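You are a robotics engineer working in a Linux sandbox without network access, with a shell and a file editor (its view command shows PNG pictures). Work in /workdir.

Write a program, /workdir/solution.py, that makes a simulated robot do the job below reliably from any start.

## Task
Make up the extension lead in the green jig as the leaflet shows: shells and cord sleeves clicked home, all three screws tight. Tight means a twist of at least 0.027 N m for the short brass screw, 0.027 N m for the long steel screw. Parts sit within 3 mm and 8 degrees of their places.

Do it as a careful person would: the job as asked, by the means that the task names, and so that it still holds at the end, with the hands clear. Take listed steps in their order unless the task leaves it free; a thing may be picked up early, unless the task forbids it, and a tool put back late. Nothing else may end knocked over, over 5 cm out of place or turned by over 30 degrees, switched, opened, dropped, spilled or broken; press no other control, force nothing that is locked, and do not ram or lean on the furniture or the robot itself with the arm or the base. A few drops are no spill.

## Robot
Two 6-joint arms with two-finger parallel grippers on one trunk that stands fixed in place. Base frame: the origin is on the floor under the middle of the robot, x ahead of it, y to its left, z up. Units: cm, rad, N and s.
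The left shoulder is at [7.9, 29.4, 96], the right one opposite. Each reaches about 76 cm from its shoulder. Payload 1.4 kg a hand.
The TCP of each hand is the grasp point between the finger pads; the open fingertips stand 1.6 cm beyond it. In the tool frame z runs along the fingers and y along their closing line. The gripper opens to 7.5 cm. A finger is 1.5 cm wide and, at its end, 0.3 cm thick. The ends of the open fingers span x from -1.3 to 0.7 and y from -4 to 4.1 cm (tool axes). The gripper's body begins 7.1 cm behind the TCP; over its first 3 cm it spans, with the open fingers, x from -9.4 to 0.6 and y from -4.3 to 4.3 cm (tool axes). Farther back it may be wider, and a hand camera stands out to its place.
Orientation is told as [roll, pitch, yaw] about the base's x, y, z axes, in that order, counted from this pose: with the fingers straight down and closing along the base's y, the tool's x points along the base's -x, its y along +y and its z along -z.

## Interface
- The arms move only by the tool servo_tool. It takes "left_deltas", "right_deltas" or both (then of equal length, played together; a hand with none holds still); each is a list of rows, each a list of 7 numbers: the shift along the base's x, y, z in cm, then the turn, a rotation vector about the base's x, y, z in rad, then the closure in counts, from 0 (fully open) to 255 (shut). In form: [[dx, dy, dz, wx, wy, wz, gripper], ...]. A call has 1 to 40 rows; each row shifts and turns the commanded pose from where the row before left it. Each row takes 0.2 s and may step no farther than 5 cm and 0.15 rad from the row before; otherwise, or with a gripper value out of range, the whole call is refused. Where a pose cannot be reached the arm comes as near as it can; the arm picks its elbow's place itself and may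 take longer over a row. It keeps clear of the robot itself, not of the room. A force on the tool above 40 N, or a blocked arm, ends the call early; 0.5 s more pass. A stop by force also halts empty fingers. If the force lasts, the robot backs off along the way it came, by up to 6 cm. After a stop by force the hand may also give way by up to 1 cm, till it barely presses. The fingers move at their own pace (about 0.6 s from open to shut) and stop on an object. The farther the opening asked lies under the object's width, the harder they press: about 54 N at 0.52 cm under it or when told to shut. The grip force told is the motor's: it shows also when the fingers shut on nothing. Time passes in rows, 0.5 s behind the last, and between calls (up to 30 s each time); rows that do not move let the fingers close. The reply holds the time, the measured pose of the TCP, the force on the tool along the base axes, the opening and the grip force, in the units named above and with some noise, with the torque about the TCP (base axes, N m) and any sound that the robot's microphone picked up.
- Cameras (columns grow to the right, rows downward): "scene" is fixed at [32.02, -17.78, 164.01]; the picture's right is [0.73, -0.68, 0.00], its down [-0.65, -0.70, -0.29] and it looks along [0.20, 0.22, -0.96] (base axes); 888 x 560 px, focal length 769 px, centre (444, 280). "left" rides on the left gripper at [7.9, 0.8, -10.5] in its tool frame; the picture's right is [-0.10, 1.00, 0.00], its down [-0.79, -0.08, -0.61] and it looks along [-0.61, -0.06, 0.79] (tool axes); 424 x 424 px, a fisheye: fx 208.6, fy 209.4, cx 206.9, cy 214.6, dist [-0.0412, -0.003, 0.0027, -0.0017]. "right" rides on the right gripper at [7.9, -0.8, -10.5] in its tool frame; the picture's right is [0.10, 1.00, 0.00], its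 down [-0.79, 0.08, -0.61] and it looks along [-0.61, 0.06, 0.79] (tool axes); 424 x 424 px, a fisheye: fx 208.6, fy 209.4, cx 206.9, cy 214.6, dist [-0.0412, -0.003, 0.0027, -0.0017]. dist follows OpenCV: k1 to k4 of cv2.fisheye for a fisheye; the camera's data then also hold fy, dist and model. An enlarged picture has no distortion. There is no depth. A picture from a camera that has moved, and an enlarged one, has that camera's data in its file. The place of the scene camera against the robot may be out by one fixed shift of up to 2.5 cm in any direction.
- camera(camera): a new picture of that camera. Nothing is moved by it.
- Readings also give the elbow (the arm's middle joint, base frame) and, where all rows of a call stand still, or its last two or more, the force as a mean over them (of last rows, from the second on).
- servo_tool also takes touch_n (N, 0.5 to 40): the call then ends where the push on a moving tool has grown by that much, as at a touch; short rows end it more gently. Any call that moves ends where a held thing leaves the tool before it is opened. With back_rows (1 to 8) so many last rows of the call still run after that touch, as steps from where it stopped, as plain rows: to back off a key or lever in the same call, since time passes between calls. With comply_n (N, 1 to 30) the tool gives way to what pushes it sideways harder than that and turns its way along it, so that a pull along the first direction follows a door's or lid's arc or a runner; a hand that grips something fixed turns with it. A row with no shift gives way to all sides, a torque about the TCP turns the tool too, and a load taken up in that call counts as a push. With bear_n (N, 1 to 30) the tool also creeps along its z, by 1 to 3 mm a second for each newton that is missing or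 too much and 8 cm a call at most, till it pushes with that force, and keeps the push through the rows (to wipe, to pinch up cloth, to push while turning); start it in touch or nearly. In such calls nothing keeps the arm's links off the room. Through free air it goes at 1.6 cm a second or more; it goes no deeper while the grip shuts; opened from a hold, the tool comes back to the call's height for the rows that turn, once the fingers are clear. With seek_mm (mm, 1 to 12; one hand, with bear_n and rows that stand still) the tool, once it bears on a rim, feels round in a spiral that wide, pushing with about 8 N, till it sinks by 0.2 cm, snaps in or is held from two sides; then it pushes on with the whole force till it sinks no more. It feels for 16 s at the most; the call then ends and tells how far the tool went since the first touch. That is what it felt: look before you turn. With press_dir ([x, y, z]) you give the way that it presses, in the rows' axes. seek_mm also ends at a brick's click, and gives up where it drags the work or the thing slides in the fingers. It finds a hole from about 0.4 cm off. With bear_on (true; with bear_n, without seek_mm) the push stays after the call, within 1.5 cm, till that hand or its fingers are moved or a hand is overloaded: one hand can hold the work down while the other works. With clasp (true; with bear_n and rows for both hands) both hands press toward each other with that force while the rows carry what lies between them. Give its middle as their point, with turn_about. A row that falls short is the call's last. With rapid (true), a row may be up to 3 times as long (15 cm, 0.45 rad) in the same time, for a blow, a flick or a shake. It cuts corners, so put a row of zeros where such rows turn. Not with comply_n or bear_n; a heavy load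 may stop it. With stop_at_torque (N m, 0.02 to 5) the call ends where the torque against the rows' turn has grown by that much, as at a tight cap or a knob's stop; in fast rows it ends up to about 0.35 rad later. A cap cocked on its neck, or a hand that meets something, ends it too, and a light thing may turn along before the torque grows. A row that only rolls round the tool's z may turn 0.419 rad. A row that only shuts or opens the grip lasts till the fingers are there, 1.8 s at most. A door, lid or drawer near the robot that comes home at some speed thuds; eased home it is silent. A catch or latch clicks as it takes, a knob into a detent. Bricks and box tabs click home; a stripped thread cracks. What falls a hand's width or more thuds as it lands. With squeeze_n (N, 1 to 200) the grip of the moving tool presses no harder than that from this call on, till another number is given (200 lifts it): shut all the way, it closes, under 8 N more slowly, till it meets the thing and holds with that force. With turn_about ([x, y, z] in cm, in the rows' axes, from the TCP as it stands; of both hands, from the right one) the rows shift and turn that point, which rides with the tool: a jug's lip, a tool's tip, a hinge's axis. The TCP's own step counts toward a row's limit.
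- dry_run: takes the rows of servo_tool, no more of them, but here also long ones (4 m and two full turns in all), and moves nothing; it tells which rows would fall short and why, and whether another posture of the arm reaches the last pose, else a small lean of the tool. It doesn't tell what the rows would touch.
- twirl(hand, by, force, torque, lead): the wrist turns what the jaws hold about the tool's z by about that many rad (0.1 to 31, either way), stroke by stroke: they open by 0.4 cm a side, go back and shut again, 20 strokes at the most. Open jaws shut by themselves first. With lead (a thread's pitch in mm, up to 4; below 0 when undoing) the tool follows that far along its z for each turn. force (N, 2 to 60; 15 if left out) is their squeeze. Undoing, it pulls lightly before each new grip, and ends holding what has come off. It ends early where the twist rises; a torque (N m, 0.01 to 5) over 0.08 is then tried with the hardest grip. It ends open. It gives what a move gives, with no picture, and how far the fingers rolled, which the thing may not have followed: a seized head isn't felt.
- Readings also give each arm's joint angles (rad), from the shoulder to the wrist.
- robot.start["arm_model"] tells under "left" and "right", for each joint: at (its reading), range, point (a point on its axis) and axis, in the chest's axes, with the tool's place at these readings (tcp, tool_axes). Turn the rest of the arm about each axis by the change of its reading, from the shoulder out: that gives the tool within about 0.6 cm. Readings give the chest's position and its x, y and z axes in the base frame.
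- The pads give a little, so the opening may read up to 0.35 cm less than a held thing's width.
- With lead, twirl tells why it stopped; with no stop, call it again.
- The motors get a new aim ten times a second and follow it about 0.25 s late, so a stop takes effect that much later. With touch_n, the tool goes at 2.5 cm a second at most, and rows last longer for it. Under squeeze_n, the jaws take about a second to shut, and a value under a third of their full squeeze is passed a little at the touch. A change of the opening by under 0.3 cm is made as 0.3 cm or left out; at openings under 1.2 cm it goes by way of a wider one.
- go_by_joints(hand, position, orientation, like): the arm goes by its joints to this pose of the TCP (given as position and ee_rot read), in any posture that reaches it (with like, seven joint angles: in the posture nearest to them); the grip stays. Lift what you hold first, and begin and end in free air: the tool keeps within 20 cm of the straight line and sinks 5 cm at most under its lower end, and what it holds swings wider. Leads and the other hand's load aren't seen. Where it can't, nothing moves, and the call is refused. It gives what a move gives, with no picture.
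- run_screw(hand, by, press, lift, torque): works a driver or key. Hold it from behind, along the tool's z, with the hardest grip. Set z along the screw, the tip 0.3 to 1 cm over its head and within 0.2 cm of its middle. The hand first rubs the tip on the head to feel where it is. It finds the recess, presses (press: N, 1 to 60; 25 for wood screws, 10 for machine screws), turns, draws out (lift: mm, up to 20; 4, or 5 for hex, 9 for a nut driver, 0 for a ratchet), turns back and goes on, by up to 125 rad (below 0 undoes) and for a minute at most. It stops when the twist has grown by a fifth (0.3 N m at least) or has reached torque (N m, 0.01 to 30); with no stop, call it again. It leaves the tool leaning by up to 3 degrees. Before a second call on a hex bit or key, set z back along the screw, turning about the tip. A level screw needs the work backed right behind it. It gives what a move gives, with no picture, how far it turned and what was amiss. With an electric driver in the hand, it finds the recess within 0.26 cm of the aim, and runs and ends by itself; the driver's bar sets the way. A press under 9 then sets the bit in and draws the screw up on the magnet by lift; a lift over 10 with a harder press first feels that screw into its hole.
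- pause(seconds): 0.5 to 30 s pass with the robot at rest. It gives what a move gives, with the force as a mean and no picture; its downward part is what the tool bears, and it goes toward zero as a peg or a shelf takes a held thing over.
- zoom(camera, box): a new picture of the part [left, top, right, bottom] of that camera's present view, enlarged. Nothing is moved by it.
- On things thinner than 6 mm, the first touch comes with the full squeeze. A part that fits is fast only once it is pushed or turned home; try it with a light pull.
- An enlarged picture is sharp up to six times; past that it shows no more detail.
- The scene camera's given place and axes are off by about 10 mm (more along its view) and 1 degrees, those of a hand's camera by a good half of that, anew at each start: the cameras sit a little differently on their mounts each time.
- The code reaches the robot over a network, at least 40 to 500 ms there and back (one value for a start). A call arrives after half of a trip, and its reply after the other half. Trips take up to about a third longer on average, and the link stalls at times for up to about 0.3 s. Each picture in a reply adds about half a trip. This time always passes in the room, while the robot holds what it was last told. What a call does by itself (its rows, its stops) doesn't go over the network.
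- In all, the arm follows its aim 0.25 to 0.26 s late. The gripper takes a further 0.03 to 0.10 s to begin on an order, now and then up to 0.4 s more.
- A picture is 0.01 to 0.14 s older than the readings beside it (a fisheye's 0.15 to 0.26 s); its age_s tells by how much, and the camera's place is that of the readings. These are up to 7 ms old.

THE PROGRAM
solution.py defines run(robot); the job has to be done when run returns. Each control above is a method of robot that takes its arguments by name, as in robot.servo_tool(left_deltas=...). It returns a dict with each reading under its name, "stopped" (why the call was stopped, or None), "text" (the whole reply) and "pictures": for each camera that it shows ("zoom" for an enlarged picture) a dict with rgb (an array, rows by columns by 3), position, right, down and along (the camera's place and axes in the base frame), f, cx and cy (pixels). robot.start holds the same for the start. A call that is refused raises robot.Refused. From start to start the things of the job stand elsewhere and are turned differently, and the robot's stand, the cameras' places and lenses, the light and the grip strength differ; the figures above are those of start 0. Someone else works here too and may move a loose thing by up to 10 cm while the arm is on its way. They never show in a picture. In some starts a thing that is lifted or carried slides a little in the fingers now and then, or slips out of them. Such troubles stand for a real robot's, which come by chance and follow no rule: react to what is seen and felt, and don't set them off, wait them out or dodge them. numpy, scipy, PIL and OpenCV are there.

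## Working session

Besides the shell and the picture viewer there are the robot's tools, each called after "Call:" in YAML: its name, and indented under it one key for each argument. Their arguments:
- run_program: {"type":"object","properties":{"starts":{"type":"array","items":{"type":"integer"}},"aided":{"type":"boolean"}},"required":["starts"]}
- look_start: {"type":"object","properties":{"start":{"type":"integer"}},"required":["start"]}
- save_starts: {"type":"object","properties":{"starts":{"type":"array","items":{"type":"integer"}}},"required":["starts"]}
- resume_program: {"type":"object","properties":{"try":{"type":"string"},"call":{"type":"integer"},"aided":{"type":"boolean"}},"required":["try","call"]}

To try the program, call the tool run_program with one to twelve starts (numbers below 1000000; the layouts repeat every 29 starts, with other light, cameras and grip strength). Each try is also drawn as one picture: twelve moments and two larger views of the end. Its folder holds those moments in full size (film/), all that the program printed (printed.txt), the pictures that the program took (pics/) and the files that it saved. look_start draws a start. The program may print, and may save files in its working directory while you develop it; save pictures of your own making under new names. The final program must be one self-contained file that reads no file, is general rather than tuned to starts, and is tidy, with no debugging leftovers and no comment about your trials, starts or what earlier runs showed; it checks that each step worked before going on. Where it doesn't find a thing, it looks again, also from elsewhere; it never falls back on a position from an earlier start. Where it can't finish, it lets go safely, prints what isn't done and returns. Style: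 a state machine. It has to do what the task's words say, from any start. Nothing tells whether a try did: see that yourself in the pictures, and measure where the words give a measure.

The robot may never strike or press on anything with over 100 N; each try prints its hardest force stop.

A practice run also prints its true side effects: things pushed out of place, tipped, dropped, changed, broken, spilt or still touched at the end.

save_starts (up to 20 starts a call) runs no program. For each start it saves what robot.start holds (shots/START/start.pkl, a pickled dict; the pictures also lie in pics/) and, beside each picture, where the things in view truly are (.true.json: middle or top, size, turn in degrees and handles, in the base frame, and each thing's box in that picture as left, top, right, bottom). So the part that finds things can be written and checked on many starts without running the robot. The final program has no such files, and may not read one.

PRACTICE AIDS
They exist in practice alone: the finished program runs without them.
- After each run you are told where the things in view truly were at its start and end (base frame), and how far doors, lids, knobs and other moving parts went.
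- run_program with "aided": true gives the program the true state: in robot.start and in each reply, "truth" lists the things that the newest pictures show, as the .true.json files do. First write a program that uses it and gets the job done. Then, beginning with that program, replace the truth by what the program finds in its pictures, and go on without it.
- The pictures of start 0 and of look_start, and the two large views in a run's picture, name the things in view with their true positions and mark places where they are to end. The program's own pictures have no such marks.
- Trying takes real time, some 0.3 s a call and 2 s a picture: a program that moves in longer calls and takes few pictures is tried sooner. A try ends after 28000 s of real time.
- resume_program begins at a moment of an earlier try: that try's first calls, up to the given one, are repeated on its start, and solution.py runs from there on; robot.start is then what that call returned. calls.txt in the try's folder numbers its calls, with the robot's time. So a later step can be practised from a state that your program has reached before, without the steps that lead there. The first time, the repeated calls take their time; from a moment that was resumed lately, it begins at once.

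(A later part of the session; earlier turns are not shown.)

```bash
cd /workdir/src; cat parts.py hand.py arm.py
```

```text
from fit import *

# ---------------------------------------------------------------- the things of the job
# Board and jig axes: x toward the cord ends, y away from the robot, z up from the board's top.


def mirrored(*pieces):
    return [p * (1, s, 1) for p in pieces for s in (1, -1)]


def rounded(x0, x1, y0, y1, z0, z1, k):
    return np.vstack([box(x0, x1, y0 + k, y1 - k, z0 + k, z1 - k), box(x0 + k, x1 - k, y0, y1, z0 + k, z1 - k),
                      box(x0 + k, x1 - k, y0 + k, y1 - k, z0, z1)])


def wire(points, radius):
    pieces, a = [], np.arange(12) * np.pi / 6
    for p, q in zip(np.array(points[:-1]), np.array(points[1:])):
        t = unit(np.r_[q - p, 0])
        rim = radius * (np.outer(np.cos(a), (-t[1], t[0], 0)) + np.outer(np.sin(a), (0, 0, 1)))
        pieces.append(np.vstack([np.r_[p, 0] - 0.02 * t + rim, np.r_[q, 0] + 0.02 * t + rim]))
    return pieces


JIG_TOP, JIG_SEAT, BLOCK_Y, PLUG_X, PLUG_Y = 1.4, 1.55, -2.6, 2.2, 3.2
BLOCK_SEAM, PLUG_SEAM = 0.9, 0.7
BLOCK_SCREWS, PLUG_SCREW, RAIL_X, POLE_Y = (-1.9, 0.9), -0.46, -0.5, 0.95
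DRIVER_STAND = np.array([-28.8, 6.3, 4.25])
TABLE_Z = -1.0


def jig_pieces():
    def pin(x, y, top):
        return lathe([(JIG_TOP - 0.05, 0.197), (top - 0.31, 0.197), (top, 0.065)], x, y, 16)
    pieces = [rounded(-7.5, 7.5, -6.2, 6.2, 0.2, JIG_TOP, 0.11), box(-1.29, -0.95, 1.91, 4.49, 1.3, 1.9)]
    for s in (1, -1):
        pieces += [pin(x, BLOCK_Y + s * y, 2.8) for x, y in ((4.1, 2.1), (-4.1, 2.1), (5.05, 1.2), (-5.05, 1.2))]
        pieces += [pin(x, PLUG_Y + s * y, 2.6) for x, y in ((0.65, 1.65), (3.65, 1.2), (4.3, 0.75))]
    return pieces


def board_pieces():
    pieces = [box(-31.95, 37.95, -10.68, 10.65, TABLE_Z, 0),
              lathe([(-0.05, 1.4), (DRIVER_STAND[2], 1.4)], *DRIVER_STAND[:2], 24),
              box(-13.4, -13.0, -0.7, 2.3, -0.05, 0.6), box(-10.2, -9.8, -0.7, 2.3, -0.05, 0.6),
              box(-13.4, -9.5, 6.1, 7.9, -0.05, 0.6), box(-24.35, -16.65, 5.8, 8.6, -0.05, 0.6)]
    pieces += [lathe([(-0.05, 0.7), (0.9, 0.7)], -28.8, y, 16) for y in (-1.0, -4.5, -8.0)]
    for y in (-5.0, -8.5):
        for x in (-23.3, -17.7):
            pieces += [box(x - 0.4, x + 0.4, y - 0.59, y + 0.59, -0.05, 0.75)]
            pieces += [box(x - 0.4, x + 0.4, y + s * 0.29, y + s * 0.59, 0.7, 1.05) for s in (1, -1)]
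    for y in (-4.5, -8.0):
        pieces += [box(-12.8, -12.4, y - 0.39, y + 0.39, -0.05, 1.05), box(-10.9, -10.1, y - 0.39, y + 0.39, -0.05, 0.75)]
    for y in (3.2, -2.6):
        pieces += [box(14.8, 16.6, y - 0.5, y + 0.5, -0.05, 0.6), box(13.75, 14.15, y - 0.25, y + 0.25, -0.05, 0.95)]
    return pieces


def block_lower():
    h = BLOCK_SEAM
    pieces = [box(-4.79, 4.79, -1.83, 1.83, 0, 0.2), box(-4.79, -4.6, -1.83, 1.83, 0, h), box(4.09, 4.79, -1.83, 1.83, 0, 0.69)]
    pieces += mirrored(box(-4.79, 4.79, 1.63, 1.83, 0, h), box(4.09, 4.79, 0.3, 1.83, 0, h))
    pieces += [lathe([(0.15, 0.38), (0.89, 0.38)], x, 0, 16) for x in BLOCK_SCREWS]
    tab = ((0.28, 0.15), (0.43, 0.15), (0.43, 0.73), (0.4, 0.73), (0.28, 0.52))
    stop = ((3.75, 0.15), (3.93, 0.15), (3.93, 0.54), (3.88, 0.54), (3.75, 0.41))
    for s in (1, -1):
        pieces += mirrored(*[np.array([(x + d, POLE_Y + s * y, z) for d in (-0.3, 0.3) for y, z in tab]) for x in (-2.9, 1.9)])
        pieces += mirrored(np.array([(RAIL_X + s * x, POLE_Y + d, z) for d in (-0.25, 0.25) for x, z in stop]))
    return Solid(pieces, 0.1, [ring(x, 0, 0.89, 0.23, 12) for x in BLOCK_SCREWS])


def block_upper():
    a, b, h, k = 4.8, 1.85, 1.13, 0.11
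    body = np.vstack([box(-a, a, k - b, b - k, 0, h - k), box(k - a, a - k, -b, b, 0, h - k), box(k - a, a - k, k - b, b - k, 0, h)])
    holes = [ring(x, 0, h, 0.32, 16) for x in BLOCK_SCREWS]
    holes += [ring(RAIL_X + x, y, h, 0.246, 16) for x in (-2.8, 0, 2.8) for y in (POLE_Y, -POLE_Y)]
    return Solid([body], 0.1, holes)


PLUG_OUTLINE = ((-1.85, 1.43), (-1.68, 1.43), (-1.5, 1.37), (0.14, 1.37), (0.49, 1.28), (0.84, 0.98), (1.15, 0.86),
                (1.45, 0.86), (1.73, 0.96), (1.85, 0.96))


def plug_slab(height):
    return [prism([(x, s * y) for x, y in PLUG_OUTLINE[a:b] for s in (1, -1)], 0, height)
            for a, b in ((0, 3), (2, 6), (5, 7), (6, 8), (7, 10))]


def plug_lower():
    h = 0.68
    pieces = plug_slab(0.15)
    for (x0, y0), (x1, y1) in zip(PLUG_OUTLINE[:-1], PLUG_OUTLINE[1:]):
        pieces += mirrored(prism([(x0, y0), (x1, y1), (x1, y1 - 0.14), (x0, y0 - 0.14)], 0, h))
    pieces += [box(-1.85, -1.66, -0.74, 0.74, 0, h), box(-1.85, -1.66, -1.35, 1.35, 0, 0.49), box(1.16, 1.52, -0.8, 0.8, 0, 0.5),
               box(1.67, 1.85, -0.88, 0.88, 0, 0.5), lathe([(0.05, 0.38), (h, 0.38)], PLUG_SCREW, 0, 16)]
    pieces += mirrored(box(-1.85, -1.66, 1.17, 1.38, 0, h), box(-1.75, -0.76, 0.56, 0.66, 0, h), box(-0.75, -0.67, 0.65, 1.3, 0, 0.48),
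                       box(1.16, 1.52, 0.3, 0.8, 0, h), box(1.67, 1.85, 0.3, 0.88, 0, h))
    return Solid(pieces, 0.07, [ring(PLUG_SCREW, 0, h, 0.16, 12)])


def sleeve(bends, end):
    lead = [(-1.05, 0.1)] + bends
    return Solid([rounded(0, 1.8, -0.44, 0.44, -0.45, 0.45, 0.04), box(-1.07, 0.1, -0.25, 0.25, -0.1, 0.14)]
                 + mirrored(*wire(lead, 0.1), *wire([bends[-1], (end, POLE_Y)], 0.06)), 0.07)


def prong():
    pin = lathe([(-1.35, 0.1), (-1.2, 0.2), (0.68, 0.2)], 0.15, 0, 16)[:, ::-1]
    foot = np.vstack([box(0.63, 1.35, -0.25, 0.25, -0.25, -0.02), box(0.7, 1.28, -0.18, 0.18, -0.35, -0.02)])
    return Solid([pin, box(0.63, 0.97, -0.24, 0.24, -0.05, 0.35), foot], 0.05)


def rail():
    strip = np.vstack([box(-3.7, 3.7, -0.24, 0.24, -0.43, -0.27), box(-3.6, 3.6, -0.14, 0.14, -0.55, -0.27)])
    clips = mirrored(*[box(x - 0.4, x + 0.4, 0.16, 0.21, -0.3, 0.56) for x in (-2.8, 0, 2.8)])
    return Solid([strip, box(-3.18, 3.18, -0.03, 0.03, -0.3, 0.33)] + clips, 0.08)


def screw(length):
    """Its origin is the top of the head, and z points from the tip to the head."""
    return Solid([lathe([(-0.255, 0.272), (0, 0.272)], sides=16),
                  lathe([(-length, 0.04), (0.17 - length, 0.145), (-0.1, 0.145)], sides=12)], 0.04)


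def driver():
    """Its origin is the middle of the blade's edge."""
    return Solid([lathe([(0.9, 0.19), (6.4, 0.19)], sides=12), lathe([(6.18, 0.8), (6.4, 1.02), (7.42, 0.82)], sides=24),
                  lathe([(7.42, 0.82), (8.27, 1.03), (13.0, 1.04), (13.4, 0.62)], sides=24)], 0.15,
                 plain=[lathe([(0, 0.15), (1.0, 0.19)], sides=8)])


SOLIDS = {
    "jig": Solid(jig_pieces(), 0.12),
    "board": Solid(board_pieces(), 0.12, [ring(-28.8, y, 0.9, 0.19, 12) for y in (-1.0, -4.5, -8.0)]),
    "cream lower shell": block_lower(),
    "cream upper shell": block_upper(),
    "white lower shell": plug_lower(),
    "white upper shell": Solid(plug_slab(0.66), 0.07, [ring(PLUG_SCREW, 0, 0.68, 0.295, 16)]),
    "black sleeve": sleeve([(-1.24, 0.25), (-1.38, 0.86), (-1.53, POLE_Y), (-1.7, POLE_Y)], -2.11),
    "white sleeve": sleeve([(-1.36, 0.24), (-1.94, 0.82), (-2.29, POLE_Y), (-2.73, POLE_Y)], -3.13),
    "prong": prong(),
    "rail": rail(),
    "steel screw": screw(1.8),
    "brass screw": screw(1.4),
    "screwdriver": driver(),
}
SIDE, OVER = rx(np.pi / 2), rx(np.pi)
RESTS = {
    "prong": (ry(-0.16), SIDE, SIDE.T, OVER), "rail": (np.eye(3), SIDE, OVER), "cream upper shell": (np.eye(3), OVER),
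    "steel screw": (ry(0.085 - np.pi / 2),), "brass screw": (ry(0.115 - np.pi / 2),),
}


def rests(kind):
    """The turns in which a part can lie on a level place."""
    return RESTS.get(kind, (np.eye(3),))


def lying(kind, R):
    """The pose of a part, turned like that, that lies on a level place with its middle over the origin."""
    solid = SOLIDS[kind]
    return pose(R, -np.r_[(R @ solid.middle)[:2], (solid.corners @ R[2]).min()])


def spins(count):
    return [pose(rz(2 * np.pi * k / count)) for k in range(count)]


def likenesses(kind):
    """The turns that leave a part as it was."""
    return spins(2 if kind == "rail" else 8 if "screw" in kind and kind != "screwdriver" else 1)
from parts import *

# ---------------------------------------------------------------- the hand, in tool axes

TIP_Z, EDGE_X, OPEN = 1.6, 0.7, 7.5


def finger_pieces():
    """The finger on the +y side, with the inner face of its tip at y = 0."""
    def section(z, back, outer):
        inner = 0.046 * (TIP_Z - z)
        return [(EDGE_X, inner + 0.05, z), (EDGE_X - 0.05, inner, z), (EDGE_X, outer - 0.05, z), (EDGE_X - 0.05, outer, z),
                (back, inner, z), (back, outer * (1 if z > 0 else 0.85), z)]
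    end = [(x, y, TIP_Z) for x in (0.54, -0.45) for y in (0.025, 0.277)]
    levels = [section(*s) for s in ((1.46, -0.6, 0.327), (-1.16, -3.05, 0.79), (-3.1, -4.68, 1.6), (-4.6, -6.85, 2.23), (-5.9, -9.6, 2.4))]
    return [np.array(end + levels[0] + levels[1])] + [np.array(a + b) for a, b in zip(levels[1:-1], levels[2:])]


def finger(sign):
    pieces = [p * (1, sign, 1) for p in finger_pieces()]
    solid = Solid(pieces[:2], 0.12, plain=pieces[2:] + [box(-9.6, 0.8, 0, sign * 2.4, -7.1, -5.3)])
    solid.sharp[:], solid.halo = False, 0.04
    return solid


def palm(side):
    y = 0.8 * SIDES[side]
    return Solid([], plain=[box(-9.6, 0.8, -4.3, 4.3, -9.0, -6.2), lathe([(-26, 3.0), (-9, 3.0)], -TCP_OFFSET, 0, 8),
                            box(-9.4, -7, -1.5, 1.5, -11, -9), box(-2, 8.5, y - 0.5, y + 0.5, -12.7, -11.7)])


def camera_mount(side):
    s = SIDES[side]
    return camera_pose(dict(position=(7.9, 0.8 * s, -10.5), right=(-0.1 * s, 1, 0), down=(-0.79, -0.08 * s, -0.61),
                            along=(-0.61, -0.06 * s, 0.79)))


FINGERS = {sign: finger(sign) for sign in (1, -1)}
CAMERA_HOUSING = Solid([], plain=[box(-1.2, 1.2, -1.2, 1.2, -2.6, -0.2)])
from hand import *

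# ---------------------------------------------------------------- one arm

STIFFNESS = np.array([80.0, 80.0, 80.0, 11.0, 11.0, 11.0])
JOINT_OFFSET = np.radians([1.0, 1.0, 1.0, 2.0, 2.3, 3.0])
TOOL_OFFSET = np.array([0.15, 0.15, 0.15, 0.006, 0.006, 0.0])
JOINT_SLOP = np.radians([0.09, 0.07, 0.09, 0.14, 0.14, 0.18])
PARKED = np.array([0.0, 0.0, 1.9, 1.0, 0.0, 0.0])
FISHEYE_F, FISHEYE_K1 = 209.0, -0.043


class Stuck(Exception):
    """A step could not be done as it was meant."""


def between(A, B, t):
    return pose(rot(t * rotvec(B[:3, :3] @ A[:3, :3].T)) @ A[:3, :3], A[:3, 3] + t * (B[:3, 3] - A[:3, 3]))


def raised(T, z):
    return shift(0, 0, z) @ T


class Arm:
    """Keeps the command, the readings and a filter's estimate of where the hand truly is.

    The filter's state is the place of the arm's base on the board, that of the hand on the wrist,
    a fixed offset of each joint, and a slop of each joint that is forgotten as the arm moves.
    """

    def __init__(self, robot, side):
        self.robot, self.side = robot, side
        self.command = self.read = read_pose(side, robot.start)
        self.q = inverse(side, self.read)
        picture = robot.start["pictures"][side]
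        self.told_mount = inv(self.read) @ camera_pose(picture)
        self.lens = (picture["f"], np.array([picture["cx"], picture["cy"]]))
        self.base, self.tool, self.errors = np.eye(4), np.eye(4), np.zeros(12)
        self.P = np.diag(np.r_[np.zeros(6), TOOL_OFFSET, JOINT_OFFSET, JOINT_SLOP] ** 2)
        self.hand = Body(self.read, palm(side))
        self.camera = Body(self.told_mount, None, self.hand)
        self.housing = Body(np.eye(4), CAMERA_HOUSING, self.camera)
        self.fingers = [Body(np.eye(4), FINGERS[sign], self.hand) for sign in (1, -1)]
        self.opening, self.squeeze, self.held = OPEN, None, None
        self.take(robot.start)

    @property
    def bodies(self):
        return [self.hand, self.housing] + self.fingers

    @property
    def T(self):
        return self.hand.T

    def solids(self, T, opening=None, loaded=False):
        """The hand's solids, and with it its load's, each with its pose if the hand is at T."""
        half = (self.width if opening is None else opening) / 2
        found = [(T @ shift(0, sign * half, 0), FINGERS[sign]) for sign in (1, -1)]
        found += [(T, self.hand.solid), (T @ self.camera.T, CAMERA_HOUSING)]
        return found + ([(T @ self.held.T, self.held.solid)] if loaded and self.held is not None else [])

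    # ---- estimate

    def take(self, reply):
        self.width, self.grip_force = reply[self.side + "_grip_width"], reply[self.side + "_grip_force"]
        force = reply.get(self.side + "_mean force", reply[self.side + "_ft_force"])
        self.force = self.base[:3, :3] @ force
        self.torque = self.base[:3, :3] @ reply[self.side + "_torque"]
        for body, sign in zip(self.fingers, (1, -1)):
            body.T = shift(0, sign * self.width / 2, 0)
        self.moved_to(read_pose(self.side, reply))

    def moved_to(self, read):
        q = inverse(self.side, read)
        q = self.q if q is None else q
        step = np.abs(q - self.q)
        kept = np.r_[np.ones(18), np.exp(-step.max() / 0.25 - 0.15 * np.minimum(step / 0.004, 1))]
        self.errors[6:] *= kept[18:]
        self.P = self.P * np.outer(kept, kept) + np.diag(np.r_[np.zeros(18), JOINT_SLOP ** 2 * (1 - kept[18:] ** 2)])
        self.read, self.q = read, q
        self.predict()

    def predict(self):
        q = self.q + self.errors[:6] + self.errors[6:]
        T = forward(self.side, q) @ self.tool
        joints = adjoint(pose(T[:3, :3].T)) @ jacobian(self.side, q, T[:3, 3])
        self.rates = np.hstack([adjoint(inv(T)), np.eye(6), joints, joints])
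        self.hand.T = self.predicted = self.base @ T
        self.hand.cov = self.predicted_cov = self.rates @ self.P @ self.rates.T + 1e-9 * np.eye(6)

    def learn(self):
        """Take over into the filter what a fit has made of the hand's pose."""
        gain = self.P @ self.rates.T @ np.linalg.inv(self.predicted_cov)
        fitted = self.hand.T
        self.P = self.P - gain @ (self.predicted_cov - self.hand.cov) @ gain.T
        for _ in range(2):
            change = gain @ twist(inv(self.predicted) @ fitted)
            self.base, self.tool = self.base @ motion(change[:6]), self.tool @ motion(change[6:12])
            self.errors = self.errors + change[12:]
            self.predict()

    def loosen(self):
        """Allow for more slop in the joints, in a posture unlike those that the filter has learnt from."""
        self.P[18:, 18:] += np.diag(4 * JOINT_SLOP) ** 2
        self.predict()

    def move_fingers(self, change):
        """The fingers lie by this change (tool axes) from where the camera was thought to have them."""
        self.tool, self.camera.T = self.tool @ change, inv(change) @ self.camera.T
        self.predict()

    def joints_for(self, T):
        """The joint readings at which the hand would be at T, or None."""
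        q = inverse(self.side, inv(self.base) @ T @ inv(self.tool))
        return None if q is None else q - self.errors[:6] - self.errors[6:]

    def pose_at(self, q):
        return self.base @ forward(self.side, q + self.errors[:6] + self.errors[6:]) @ self.tool

    # ---- pictures

    def picture(self, point, radius):
        """An enlarged picture of a ball of that radius round the point."""
        p = apply(inv(self.camera.world), point)
        off = np.arctan2(np.hypot(p[0], p[1]), p[2])
        f, centre = self.lens
        middle = centre + f * off * (1 + FISHEYE_K1 * off ** 2) * p[:2] / max(np.hypot(p[0], p[1]), 1e-6)
        half = int(np.clip(f * np.arctan(radius / np.linalg.norm(p)), 35, 150))
        u, v = (int(c) for c in np.clip(middle, 25 + half, 399 - half))
        picture = self.robot.zoom(camera=self.side, box=[u - half, v - half, u + half, v + half])["pictures"]["zoom"]
        self.moved_to(camera_pose(picture) @ inv(self.told_mount))
        lens = Body(np.eye(4), None, self.camera).doubt((0.01, 0.01, 0.005 * np.linalg.norm(p), 0.001, 0.001, 0.001))
        return Shot(picture, lens)

    def links(self, q):
        """Points along the middle of the arm, from the elbow to the palm, in the robot's own frame."""
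        T, points, _ = chain(self.side, q)
        knots = [points[2], points[3], points[4], apply(T, (-TCP_OFFSET, 0, -9))]
        return np.vstack([np.linspace(a, b, 5) for a, b in zip(knots[:-1], knots[1:])])

    # ---- motion

    def row(self, T):
        """The row that takes the command to T, as nearly as its rounded numbers can."""
        step = np.round(T[:3, 3] - self.command[:3, 3], 2)
        turn = np.round(rotvec(T[:3, :3] @ self.command[:3, :3].T), 3)
        self.command = pose(rot(turn) @ self.command[:3, :3], self.command[:3, 3] + step)
        return [float(v) for v in (*step, *turn, 255 * (1 - self.opening / OPEN))]

    def send(self, commands, **options):
        """Play commanded poses (base frame), one a row; None stands still. Tells why it was stopped, if it was."""
        if self.squeeze is not None:
            options["squeeze_n"], self.squeeze = self.squeeze, None
        for k in range(0, len(commands), 40):
            rows = [self.row(self.command if T is None else T) for T in commands[k:k + 40]]
            self.reply = self.robot.servo_tool(**{self.side + "_deltas": rows}, **options)
            self.take(self.reply)
            if self.reply["stopped"]:
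                self.command = self.read
                return self.reply["stopped"]
        return None

    def follow(self, postures, speed=1.0):
        """Go through joint postures, easing in and out."""
        lag = twist(inv(self.read) @ self.command)
        if np.linalg.norm(lag[:3]) > 1.6 or np.linalg.norm(lag[3:]) > 0.045:
            self.command = self.read
        start = inverse(self.side, self.command)
        knots = np.array([self.q if start is None else start] + list(postures))
        fine = np.vstack([np.linspace(a, b, 12, endpoint=False) for a, b in zip(knots[:-1], knots[1:])] + [knots[-1:]])
        poses = [forward(self.side, q) for q in fine]
        steps = [twist(inv(A) @ B) for A, B in zip(poses[:-1], poses[1:])]
        elbow = np.abs(np.diff(fine[:, 2])) / np.clip(0.2 * (fine[1:, 2] - FORE_BEND), 0.03, 0.16)
        cost = np.r_[0, np.cumsum([max(np.linalg.norm(s[:3]) / 2.6, np.linalg.norm(s[3:]) / 0.105, e, 1e-6) for s, e in zip(steps, elbow)])]
        count = int(cost[-1] / speed) + 4
        pace = np.minimum(np.minimum(np.arange(count) + 1, count - np.arange(count)), 3)
        times = np.cumsum(pace) / pace.sum() * cost[-1]
        path = np.array([np.interp(times, cost, column) for column in fine.T]).T
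        return self.send([forward(self.side, q) for q in path] + [None] * 2)

    def glide(self, change, step=0.25, rest=1, **options):
        """Move the command in a straight line by a change of pose told on the board."""
        end = inv(self.base) @ change @ self.base @ self.command
        s = twist(inv(self.command) @ end)
        count = int(max(np.linalg.norm(s[:3]) / step, np.linalg.norm(s[3:]) / min(0.1, step / 8))) + 1
        return self.send([between(self.command, end, (k + 1) / count) for k in range(count)] + [None] * rest, **options)

    def miss(self, T, point):
        """How far the hand's point (tool axes) and its turn are from where the pose T has them."""
        return apply(T, point) - apply(self.T, point), rotvec(T[:3, :3] @ self.T[:3, :3].T)

    def nudge(self, offset, turn=(0, 0, 0), point=(0, 0, TIP_Z), **options):
        pivot = apply(self.T, point)
        return self.glide(pose(rot(turn), pivot + offset) @ pose(None, -pivot), **options)

    def settle(self, T, point=(0, 0, TIP_Z), within=(0.04, 0.04, 0.08), angle=0.012, tries=8):
        """Correct by the readings till the point is that near (board axes) to where T has it."""
        for k in range(tries + 1):
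            offset, turn = self.miss(T, point)
            if (np.abs(offset) < within).all() and np.linalg.norm(turn) < angle:
                return True
            if k < tries:
                gain = 0.9 if np.linalg.norm(offset) > 0.25 else 0.65
                self.nudge(gain * offset, 0.7 * turn, point, step=0.3)
        return False

    def lower(self, T, point=(0, 0, TIP_Z), within=0.07, step=0.3):
        """Go down to T in short steps, keeping the point over its place; tells how far above it the hand stays."""
        idle = 0.0
        for _ in range(24):
            offset, turn = self.miss(T, point)
            if offset[2] > -0.06 or idle > 1.3:
                break
            sink = min(0.03 - offset[2] + 0.5 * idle, step) * np.clip(2.2 - np.linalg.norm(offset[:2]) / within, 0.15, 1)
            self.nudge(np.r_[0.65 * offset[:2], -sink], 0.6 * turn, point, step=0.2)
            sunk = self.miss(T, point)[0][2] - offset[2]
            idle = max(0, idle + sink - 2 * max(sunk, 0))
        return -self.miss(T, point)[0][2]

    def rise(self, height, point=(0, 0, TIP_Z), step=0.4):
        """Go straight up till the readings show about that height gained."""
        T = raised(self.T, height)
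        for _ in range(5):
            offset, _ = self.miss(T, point)
            if offset[2] < 0.15:
                break
            self.nudge(np.r_[0.6 * offset[:2], offset[2] + 0.3], point=point, step=step)

    def roll(self, angle, step=0.14, rest=1, **options):
        """Turn the last joint alone."""
        return self.lead(np.array([0, 0, 0, 0, 0, angle]), int(abs(angle) / step) + 1, rest, **options)

    def grip(self, opening, squeeze=None):
        self.opening, self.squeeze = float(np.clip(opening, 0, OPEN)), squeeze
        self.send([None] * 2)

    def give(self, force, point):
        """By how much each soft joint has to be led on for the hand's point to press with that force (board axes)."""
        J = jacobian(self.side, self.q, apply(self.read, point))[:3]
        return J.T @ (self.base[:3, :3].T @ force) / 100 / STIFFNESS

    def lead(self, change, count=8, rest=1, **options):
        """Move the command evenly by a change of the joint angles."""
        start = inverse(self.side, self.command)
        start = self.q if start is None else start
        path = [forward(self.side, start + change * (k + 1) / count) for k in range(count)]
        return self.send(path + [None] * rest, **options)
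```

```bash
cd /workdir/src; cat grips.py cell.py search.py
```

```text
from arm import *

# ---------------------------------------------------------------- ways to hold each part

FINGER_OUTLINE = np.array([(EDGE_X, -1.0), (EDGE_X, 1.46), (0.54, TIP_Z), (-0.45, TIP_Z), (-0.95, 1.08)])
PITCHES, STEEP = np.radians([0, -12, 12, -24, 24, -34, 34]), np.radians([-24, -32, -40, -46])


class Grip:
    """The hand's pose on a part, the part's width there, and how awkward the grip is."""

    def __init__(self, T, width, cost=0.0):
        self.T, self.width, self.cost = T, width, cost


def pad_point(pitch, depth):
    """The middle of the finger's pad (tool axes) at that height over the finger's lowest corner."""
    down, side = np.array([-np.sin(pitch), np.cos(pitch)]), np.array([np.cos(pitch), np.sin(pitch)])
    rim = np.vstack([np.linspace(a, b, 40) for a, b in zip(FINGER_OUTLINE[:-1], FINGER_OUTLINE[1:])])
    level = (rim @ down).max() - depth
    under = rim[rim @ down >= level] @ side
    x, z = level * down + (under.min() + under.max()) / 2 * side
    return np.array([x, 0, z])


def pinches(middles, half, across, downs, depth, cost=0.0, pitches=PITCHES, rolls=(0,), flips=(1, -1)):
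    """Grips on a block-shaped place of a part; the fingers reach that deep past the face they come in by."""
    axes = {"x": np.eye(3)[0], "y": np.eye(3)[1], "z": np.eye(3)[2]}
    width = 2 * np.dot(half, axes[across])
    for middle, name, flip, roll, pitch in product(middles, downs.split(), flips, np.radians(rolls), pitches):
        y, z = flip * axes[across], axes[name[1]] * (1 if name[0] == "+" else -1)
        reach = max(depth, 0.3 + width / 2 * abs(np.sin(roll))) if roll else depth
        point = middle + z * (0.55 * reach - abs(np.dot(half, z)))
        R = np.c_[np.cross(y, z), y, z] @ rx(roll) @ ry(pitch)
        yield Grip(pose(R, point - R @ pad_point(pitch, 0.45 * reach)), width, cost + 1.5 * (pitch - 0.1) ** 2 + 9 * abs(roll))


def shell_grips(xs, half, depth):
    middles = [(x, 0, half[2]) for x in xs]
    return [*pinches(middles, half, "y", "-z", depth, rolls=(0, -4, 4, -8, 8, -13, 13)), *pinches(middles, half, "y", "+z", depth, 0.5),
            *pinches(middles, half, "z", "-y +y", 0.9, 0.5)]


def screw_grips(length):
    head, half, wide = [(0, 0, -0.13)], (0.27, 0.27, 0.13), np.radians([0, -12, 12, -24, 24, -36, 34, -48])
    return [*pinches(head, half, "y", "-z", 0.42, 0, wide, flips=(1,)), *pinches([(0, 0, -0.17)], half, "y", "-x", 0.46, 0, np.radians([-36, -42])),
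            *pinches([(0, 0, 0.35 - length)], (0.145, 0.145, 0.4), "y", "-x", 0.26), *pinches(head, half, "y", "-x", 0.46, 0.5)]


def prong_grips():
    pin, block = [(-0.35, 0, 0.15), (-0.6, 0, 0.15)], [(1.0, 0, 0.0)]
    return [*pinches(pin, (0.6, 0.2, 0.2), "y", "-z +z", 0.34), *pinches(block, (0.35, 0.25, 0.35), "y", "-z +z", 0.52, 0.3),
            *pinches(block, (0.35, 0.25, 0.35), "z", "-y +y", 0.38, 0.3)]


def rail_grips():
    clips, half = [(x, 0, 0.0) for x in (0, -2.8, 2.8)], (0.4, 0.21, 0.555)
    grips = [*pinches(clips, half, "y", "-z +z", 0.4), *pinches(clips, half, "z", "-y +y", 0.33)]
    for grip in grips:
        grip.cost += 0.15 * abs(grip.T[0, 3])
    return grips


def sleeve_grips():
    half = (0.6, 0.44, 0.45)
    return [*pinches([(0.9, 0, 0), (1.25, 0, 0)], half, "y", "-z", 0.62), *pinches([(1.25, 0, 0)], half, "y", "+z", 0.62, 0.5),
            *pinches([(1.25, 0, 0)], half, "z", "-y +y", 0.62, 0.5)]


GRIPS = {
    "cream lower shell": [*shell_grips((0, -2.4, 2.4), (0.6, 1.83, 0.45), 0.62),
                          *pinches([(x, 0, 0.45) for x in BLOCK_SCREWS], (0.38, 0.38, 0.45), "x", "-z", 0.5, 0.5, STEEP)],
    "cream upper shell": shell_grips((0, -2.4, 2.4), (0.6, 1.85, 0.565), 0.75),
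    "white lower shell": [*shell_grips((-0.55, -0.25), (0.6, 1.37, 0.34), 0.48),
                          *pinches([(PLUG_SCREW, 0, 0.34)], (0.38, 0.38, 0.34), "x", "-z", 0.38, 0.5, STEEP)],
    "white upper shell": shell_grips((-0.55, -0.25), (0.6, 1.37, 0.34), 0.5),
    "black sleeve": sleeve_grips(), "white sleeve": sleeve_grips(), "prong": prong_grips(), "rail": rail_grips(),
    "steel screw": screw_grips(1.8), "brass screw": screw_grips(1.4),
}

# The screwdriver is fetched by its neck from the side, and worked on the roll joint's axis, deep between the fingers.
SIDEWAYS = ry(-1.22) @ DOWN @ rz(np.pi)
FETCHING_GRIP = Grip(pose(SIDEWAYS, (0, 0, 7.4) - SIDEWAYS @ (-0.1, 0, 0.8)), 1.9)
WORKING_GRIP = Grip(pose(DOWN, (0, 0, 13.4) - DOWN @ (-TCP_OFFSET, 0, -5.4)), 1.66)
from grips import *

# ---------------------------------------------------------------- the work place as the robot knows it

HOMES = {
    "cream lower shell": shift(-20.5, 7.2, 0.6), "white lower shell": shift(-11.5, 7.0, 0.6),
    "white upper shell": shift(-11.5, 0.8, 0.6), "black sleeve": shift(14.8, -2.6, 1.05),
    "white sleeve": shift(14.8, 3.2, 1.05), "screwdriver": shift(*DRIVER_STAND[:2], 0.0),
}
ROOM = Solid([], plain=[box(-70, 60, -30, 12.5, -8, TABLE_Z), box(-70, 60, 12.5, 40, -8, 11)])
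ROOM.outline = ROOM.outline[np.abs(ROOM.outline[:, 1] - 12.5) < 0.01]
JIG_SLAB = Solid([], plain=[box(-7.5, 7.5, -6.2, 6.2, 0, JIG_SEAT)])
UP = np.array([0, 0, 1.0])


class Part(Body):
    def __init__(self, kind, T):
        super().__init__(T, SOLIDS[kind])
        self.kind = kind


def cheapest(options, judge, limit=np.inf, patience=12):
    """Judge the (lower bound, item) options in their order, till none is likely to beat the best (cost, result) or the limit."""
    best, idle = (np.inf, None), 0
    for bound, item in sorted(options, key=lambda option: option[0]):
        if bound >= min(best[0], limit) - 0.15 or idle > patience:
            break
        result = judge(item)
        if result and result[0] < best[0]:
            best, idle = result, 0
        elif result and best[1] is not None:
            idle += 1
    return best


def gap(movers, things, reach=0.5):
    """The least distance, up to the reach, between solids at given poses and the things."""
    least = reach
    for thing in things:
        back, B = inv(thing.world), thing.solid
        for T, A in movers:
            T = back @ T
            middle, half = T[:3, :3] @ A.middle + T[:3, 3], np.abs(T[:3, :3]) @ (A.high - A.middle) + least
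            low, high = middle - half, middle + half
            if (low < B.high).all() and (high > B.low).all():
                least = B.nearest(apply(T, A.outline), least)
                least = A.nearest(apply(inv(T), B.outline[((B.outline > low) & (B.outline < high)).all(1)]), least)
                if least < 0:
                    return least
    return least


def jig_guess(shot):
    """The pose that the jig has if it is the largest green patch, level and facing the robot; or None."""
    r, g, b = np.moveaxis(shot.image, 2, 0)
    mask = ((g > 1.12 * r + 2) & (g > 0.88 * b) & (g < 170)).astype(np.uint8)
    mask = cv2.morphologyEx(mask, cv2.MORPH_OPEN, np.ones((5, 5), np.uint8))
    outlines = cv2.findContours(mask, cv2.RETR_EXTERNAL, cv2.CHAIN_APPROX_NONE)[0]
    if not outlines:
        return None
    rays, eye = shot.rays(max(outlines, key=cv2.contourArea)[:, 0]), shot.camera.world[:3, 3]
    if len(rays) < 50 or rays[:, 2].max() > -0.05:
        return None
    middle, (a, b), angle = cv2.minAreaRect((100 * rays[:, :2] / -rays[:, 2:]).astype(np.float32))
    drop = 100 * (15.0 + 12.4) / (a + b)
    yaw = wrap(np.radians(angle + (90 if a < b else 0)) + np.pi / 2, np.pi) - np.pi / 2
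    return pose(rz(yaw), np.r_[eye[:2] + np.array(middle) * drop / 100, eye[2] - drop - JIG_TOP])


class Cell:
    """The arms and all known bodies; every pose is told in the board's frame."""

    def __init__(self, robot):
        self.robot = robot
        self.arms = {side: Arm(robot, side) for side in SIDES}
        self.board, self.jig = Part("board", np.eye(4)), Part("jig", np.eye(4))
        self.room, self.jig_slab = Body(np.eye(4), ROOM), Body(np.eye(4), JIG_SLAB, self.jig)
        self.parts = []

    def other(self, arm):
        return self.arms["left" if arm.side == "right" else "right"]

    @property
    def things(self):
        return [self.board, self.jig] + self.parts

    @property
    def screens(self):
        return self.things + [body for arm in self.arms.values() for body in arm.bodies]

    def obstacles(self, *but):
        """All that stands or lies about, but these."""
        carried = [arm.held for arm in self.arms.values()]
        return [b for b in self.things + [self.room, self.jig_slab] if b not in but and b not in carried]

    def note(self, *what):
        """A hook for following the program's work."""

    # ---- looking

    def calibrate_camera(self, arm):
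        """Find the camera's true place on the hand from its view of the fingers at three openings."""
        views = []
        for opening in (4.0, 1.2, OPEN):
            arm.grip(opening)
            shot = arm.picture(apply(arm.T, (0, 0, 0.3)), 3.0 + opening / 4)
            fingers = [Body(f.T, f.solid, arm.hand) for f in arm.fingers]
            views.append((shot, fingers, fingers))
        arm.camera.T = arm.told_mount
        arm.camera.doubt((0.4, 0.4, 0.8, 0.009, 0.009, 0.009), anew=True)
        fit = Fit(views, [arm.camera]).search(8).keep()
        self.note("camera", arm, fit)
        return fit.share() > 0.48

    def find_board(self, arm):
        """Find the jig and the board from where the arm is, and place the arm's base by them."""
        guess = jig_guess(arm.picture(apply(arm.camera.world, (0, -6, 20)), 15))
        if guess is not None:
            guess = jig_guess(arm.picture(guess[:3, 3], 14))
        if guess is None:
            return False
        shot, seen, held = arm.picture(apply(guess, (-6, 0, 0)), 22), [self.board, self.jig], arm.T
        arm.hand.T = inv(guess) @ held
        arm.hand.doubt((1.0, 1.0, 1.5, 0.05, 0.05, 0.05), np.eye(4), anew=True)
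        arm.hand.doubt((0, 0, 2.0, 0, 0, 0), arm.camera.world)
        fit = Fit([(shot, seen, seen + arm.bodies)], [arm.hand]).search(10)
        self.note("board", arm, fit)
        seen_at, base = arm.T, arm.T @ inv(held)
        found = fit.share() > 0.48 and base[2, 2] > 0.985
        if found:
            upright = rz(np.arctan2(base[1, 0], base[0, 0]))
            arm.base = pose(upright, -upright @ inv(base)[:3, 3])
            arm.P[:6, :6] = np.diag([3.0, 3.0, 3.0, 0.008, 0.008, 0.1]) ** 2
        arm.predict()
        if found:
            fit = Fit([(shot, seen, seen + arm.bodies)], [arm.hand])
            fit.set(np.linalg.solve(fit.roots[0], twist(inv(arm.T) @ seen_at)))
            fit.solve((2.5, 1.6, 1.0)).keep()
            arm.learn()
        return found

    def fit(self, shots, free=(), search=False):
        """Place the hands and the free bodies by the (arm, picture) pairs; with search, the first of those may be far off."""
        known = [b for b in self.things if b in free or np.trace(b.cov) < 0.1]
        hands = [arm.hand for arm in self.arms.values()] + [shot.camera for _, shot in shots] + [self.jig] * (self.jig not in free)

        def views(but=()):
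            return [(shot, [b for b in known + self.other(arm).fingers if not set(but) & set(b.line())], self.screens) for arm, shot in shots]

        fit = Fit(views(), list(free) + hands)
        if not search:
            fit.solve((6, 4, 2.5, 1.6, 1.0))
        if search or fit.share() < 0.48:
            fit.undo()
            Fit(views(free[:1]), list(free[1:]) + hands).search()
            for body in free[:1]:
                seen = [b for b in self.screens if body in b.line() and b.solid.points.size]
                Fit([(shot, seen, self.screens) for _, shot in shots], [body]).search()
            fit.adopt().solve((2.5, 1.6, 1.0))
        self.note("look", shots[0][0], fit)
        return fit

    def accept(self, fit):
        fit.keep()
        for arm in self.arms.values():
            arm.learn()

    def look(self, arm, point, radius, free=(), search=False):
        """Take a picture, and place the hand and the free bodies by it if it shows them well enough."""
        for _ in range(2):
            fit = self.fit([(arm, arm.picture(point, radius))], free, search)
            if fit.share() > 0.42:
                self.accept(fit)
                return True
            fit.undo()
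        return False

    def jog_jig(self, spread=0.05):
        """Allow for the loose jig having slid."""
        self.jig.doubt((spread, spread, 0, 0, 0, 0.1 * spread))

    def find_jig(self, arm):
        cov = self.jig.cov
        self.jog_jig(0.9)
        if not self.look(arm, self.jig.middle, 12, [self.jig], True):
            self.jig.cov = cov

    def calibrate_fingers(self, arm):
        """Let the other hand's camera see the fingertips over the jig, to tell how far ahead of their own camera they are."""
        point = np.array([-2.0, -2.6, 4.0])
        poses = [pose(rz(yaw) @ ry(-pitch) @ DOWN, point + (0, 0, TIP_Z)) for pitch in (0.1, 0.4, 0.7) for yaw in (1.57, 1.0, 2.1)]
        T = next(T for T in poses if slack(arm.joints_for(T)) > 0.2)
        arm.grip(2.5)
        self.go(arm, T)
        self.look(arm, point - (0, 0, 2), 7)
        if self.post_spotter(arm, point, T):
            jaw = Body(np.eye(4), None, arm.hand).doubt((0.03, 0.03, 0.2, 0, 0, 0), arm.camera.world)
            for finger in arm.fingers:
                finger.parent = jaw
            fit = self.fit([(each, each.picture(point - (0, 0, 1), 5)) for each in (self.other(arm), arm)], [jaw], True)
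            for finger in arm.fingers:
                finger.parent = arm.hand
            if min(fit.share(finger) for finger in arm.fingers) > 0.3:
                self.accept(fit)
                arm.move_fingers(jaw.T)
            else:
                fit.undo()

    # ---- moving about

    def lifted(self, arm, q, height):
        """A posture with the hand that much higher, drawn in toward the shoulder where it must be."""
        T = raised(forward(arm.side, q), height)
        inward = -rz(q[0])[:, 0]
        for pull in np.arange(0, 12, 0.5):
            higher = inverse(arm.side, shift(*pull * inward) @ T)
            if higher is not None and higher[2] > min(q[2], 0.5):
                return np.clip(higher, Q_LOW + 0.01, Q_HIGH - 0.01)
        return q

    def travel(self, arm, q):
        """Take the arm to a posture, over whatever stands between."""
        other = self.other(arm)
        things = self.obstacles() + other.bodies + [other.held] * (other.held is not None)

        def room(posture):
            return gap(arm.solids(arm.pose_at(posture), loaded=True), things, 1.5)

        def clear(path):
            for a, b in zip(path[:-1], path[1:]):
                count = int(np.abs(b - a) @ (45, 45, 30, 24, 17, 9) / 1.5) + 1
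                for posture in np.linspace(a, b, count + 1)[1:]:
                    tip = arm.pose_at(posture)[:3, 3]
                    need = min(1.5, *(free + 0.35 * np.linalg.norm(tip - end) for free, end in ends))
                    if room(posture) < need - 0.15:
                        return False
            return True

        ends = [(room(posture), arm.pose_at(posture)[:3, 3]) for posture in (arm.q, q)]
        low = min(end[2] for _, end in ends)
        for height in (0, 2, 4.5, 8, 13, 18):
            vias = [self.lifted(arm, posture, low + height - end[2]) if low + height > end[2] else posture
                    for posture, (_, end) in zip((arm.q, q), ends)]
            if clear([arm.q] + vias + [q]):
                break
        self.note("travel", arm.side, height, q)
        if arm.follow(vias + [q]):
            raise Stuck("the %s arm was stopped on its way" % arm.side)

    def park(self, arm):
        if np.abs(arm.q - PARKED).max() > 0.1:
            self.travel(arm, PARKED)

    def apart(self, arm, q):
        """How far the middle of the arm's links is from the other arm's, in that posture."""
        other = self.other(arm)
        return np.linalg.norm(arm.links(q)[:, None] - other.links(other.q), axis=2).min()

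    def go(self, arm, T):
        """Take the hand to a pose, with the other arm out of the way."""
        q, other = arm.joints_for(T), self.other(arm)
        if slack(q) < 0:
            raise Stuck("out of the %s arm's reach" % arm.side)
        way = np.linspace(arm.q, q, 10)
        if any(self.apart(arm, p) < 15 or gap(arm.solids(arm.pose_at(p), loaded=True), other.bodies, 4) < 4 for p in way):
            self.park(other)
        self.travel(arm, q)

    def vantages(self, arm, point, distances, above=0.32):
        """Poses of the hand from which its camera sees the point clear of the fingers, each with the ray."""
        aim = unit(arm.camera.T[:3, :3] @ (0, -above, 1))
        for heading, tilt, distance in product(np.radians(np.arange(0, 360, 20)), np.radians([8, 20, 32, 44, 56, 68]), distances):
            R = rz(heading) @ ry(np.arctan2(-aim[0], aim[2]) - tilt) @ DOWN
            T = pose(R, point - distance * R @ aim - R @ arm.camera.T[:3, 3])
            q = arm.joints_for(T)
            if slack(q) > 0.08 and q[2] > 0.65:
                yield T, q, R @ aim

    def visible(self, eye, points, solids):
        """The share of the points that none of the (pose, solid) pairs hides."""
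        hidden = [solid.hides(apply(inv(T), eye), apply(inv(T), points), 0.1) for T, solid in solids]
        return 1 - np.any(hidden, axis=0).mean() if hidden else 1.0

    def vantage(self, arm, point, distance, unlike=(), above=0.32):
        """The cost and pose of a hand that sees the point from that far, and from other sides than these rays."""
        tall = [(b.world, b.solid) for b in self.parts if b.kind == "screwdriver" and np.linalg.norm(b.middle - point) > 1]
        options = [(np.arccos(-ray[2]) ** 2 + 3 * sum(np.exp((ray @ seen - 1) / 0.12) for seen in unlike)
                    + 0.08 * np.abs(q - arm.q).sum(), T) for T, q, ray in self.vantages(arm, point, [distance], above)]
        for cost, T in sorted(options, key=lambda option: option[0]):
            if (self.visible((T @ arm.camera.T)[:3, 3], point + box(-1, 1, -1, 1, 0, 0), tall) == 1
                    and gap(arm.solids(T, loaded=True), self.obstacles(), 1.5) >= 1.5):
                return cost, T
        return np.inf, None

    def post_spotter(self, arm, point, T, points=None, sweep=()):
        """Bring the other hand to see the point across the view that this hand has from T, clear of the sweep's poses too."""
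        other = self.other(arm)
        if other.held is not None:
            return False
        own = unit(point - (T @ arm.camera.T)[:3, 3])
        points = point + box(-0.6, 0.6, -0.6, 0.6, -0.3, -0.1) if points is None else points
        working = [Body(*pair) for pair in arm.solids(T) + arm.solids(raised(T, 3))]
        swept = [Body(*pair) for each in sweep for pair in arm.solids(each)]
        tall = [(b.world, b.solid) for b in self.parts if b.kind == "screwdriver" and b is not arm.held]
        links = arm.links(arm.joints_for(T))
        options = list(self.vantages(other, point, (20, 26, 33, 40)))
        here = apply(inv(other.camera.world), point)
        if np.linalg.norm(unit(here)[:2] - (0, -0.3)) < 0.3 and here[2] < 36:
            options.append((other.T, other.q, unit(point - other.camera.world[:3, 3])))

        def judge(option):
            cost, pose_, q = option
            if np.linalg.norm(other.links(q)[:, None] - links, axis=2).min() < 16:
                return None
            solids = other.solids(pose_, OPEN)
            if gap(solids, self.obstacles(), 2) < 2 or gap(solids, working, 4.5) < 4.5 or gap(solids, swept, 2.5) < 2.5:
                return None
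            return cost + 1.5 * (1 - self.visible((pose_ @ other.camera.T)[:3, 3], points, arm.solids(T) + solids[:2] + tall)), q

        costs = [1.5 * (ray @ own) ** 2 + 0.02 * np.linalg.norm(point - (pose_ @ other.camera.T)[:3, 3]) + 0.3 * (q is not other.q)
                 for pose_, q, ray in options]
        cost, q = cheapest([(c, (c, pose_, q)) for c, (pose_, q, _) in zip(costs, options)], judge)
        self.note("spotter", cost)
        if cost > 2.5:
            return False
        if other.opening < OPEN:
            other.grip(OPEN)
        if q is not other.q:
            self.travel(other, q)
        return True
from cell import *

# ---------------------------------------------------------------- getting to know the work place

SEEKING = ((0.55, 0.5, 1.3, 1.1), (0.3, 0.5, 1.3, 1.1), (0.8, 0.5, 1.3, 1.1), (0.55, 0.2, 1.4, 1.1), (0.55, 0.7, 1.0, 1.0),
           (0.1, 0.3, 1.3, 1.0), (0.9, 0.3, 1.3, 1.0))
TILE, TILE_RADIUS = 8.0, 7.3
TILES = np.array([(x, y, 0) for x in np.arange(-52, 29, TILE) for y in np.arange(-18, 15, TILE)])


class Finder(Cell):
    def register(self, arm):
        """Calibrate the hand's camera and find the board with it."""
        if not any(self.calibrate_camera(arm) for _ in range(2)):
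            arm.camera.T = arm.told_mount
            arm.camera.doubt((0.3, 0.3, 0.5, 0.008, 0.008, 0.008), anew=True)
        for turn, *rest in SEEKING:
            arm.follow([np.array([-SIDES[arm.side] * turn - 0.1 * (arm.side == "left"), *rest, 0, 0])])
            if self.find_board(arm):
                return
        raise Stuck("the %s camera does not find the jig" % arm.side)

    def learn_arm(self, arm, points):
        """Look at places on the board from several sides, so that the filter learns the arm's offsets."""
        rays = []
        for point in np.array(points, float):
            far = not rays
            _, T = self.vantage(arm, point, 26 if far else 21, rays)
            if T is not None:
                self.go(arm, T)
                rays.append(unit(point - arm.camera.world[:3, 3]))
                self.look(arm, point, 13 if far else 9, search=True)

    def still(self, arm, point, radius):
        """A picture that keeps its place when the hand moves on, with what of the hands could stand in its way."""
        shot = arm.picture(point, radius)
        shot.camera.attach(None)
        shot.camera.doubt((0.06, 0.06, 0.08, 0.002, 0.002, 0.002))
        shot.hands = [Body(b.world, b.solid) for each in self.arms.values() for b in each.bodies if b is not arm.housing]
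        return shot

    def scan(self, tiles):
        """A picture from above of each of these places."""
        shots, left = [], list(tiles)
        while left:
            first = min(left, key=lambda tile: tile[0])
            middle = np.mean([tile for tile in left if np.abs(tile - first).max() < 2.1 * TILE and tile[0] < first[0] + 1.1 * TILE], axis=0)
            views = [(*self.vantage(arm, point, distance, above=0.5), arm) for arm in self.arms.values() if arm.held is None
                     for point, distance in ((middle, 29), (first, 24))]
            views = [(cost + k % 2, T, arm) for k, (cost, T, arm) in enumerate(views) if T is not None]
            if not views:
                left = [tile for tile in left if tile is not first]
                continue
            _, T, arm = min(views, key=lambda view: view[0])
            arm.grip(OPEN)
            self.go(arm, T)
            self.look(arm, np.clip(middle, (-27, -4, 0), (27, 4, 0)), 14)
            eye, rest = arm.camera.world[:3, 3], []
            hands = [(b.world, b.solid) for b in arm.fingers + self.other(arm).bodies]
            for tile in left:
                p = unit(apply(inv(arm.camera.world), tile))
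                good = p[2] > 0.78 and unit(eye - tile)[2] > 0.8 and self.visible(eye, tile + box(-4.5, 4.5, -4.5, 4.5, 0, 0), hands) == 1
                if good or tile is first:
                    shots.append((tile, self.still(arm, tile, TILE_RADIUS)))
                else:
                    rest.append(tile)
            left = rest
        return shots
```

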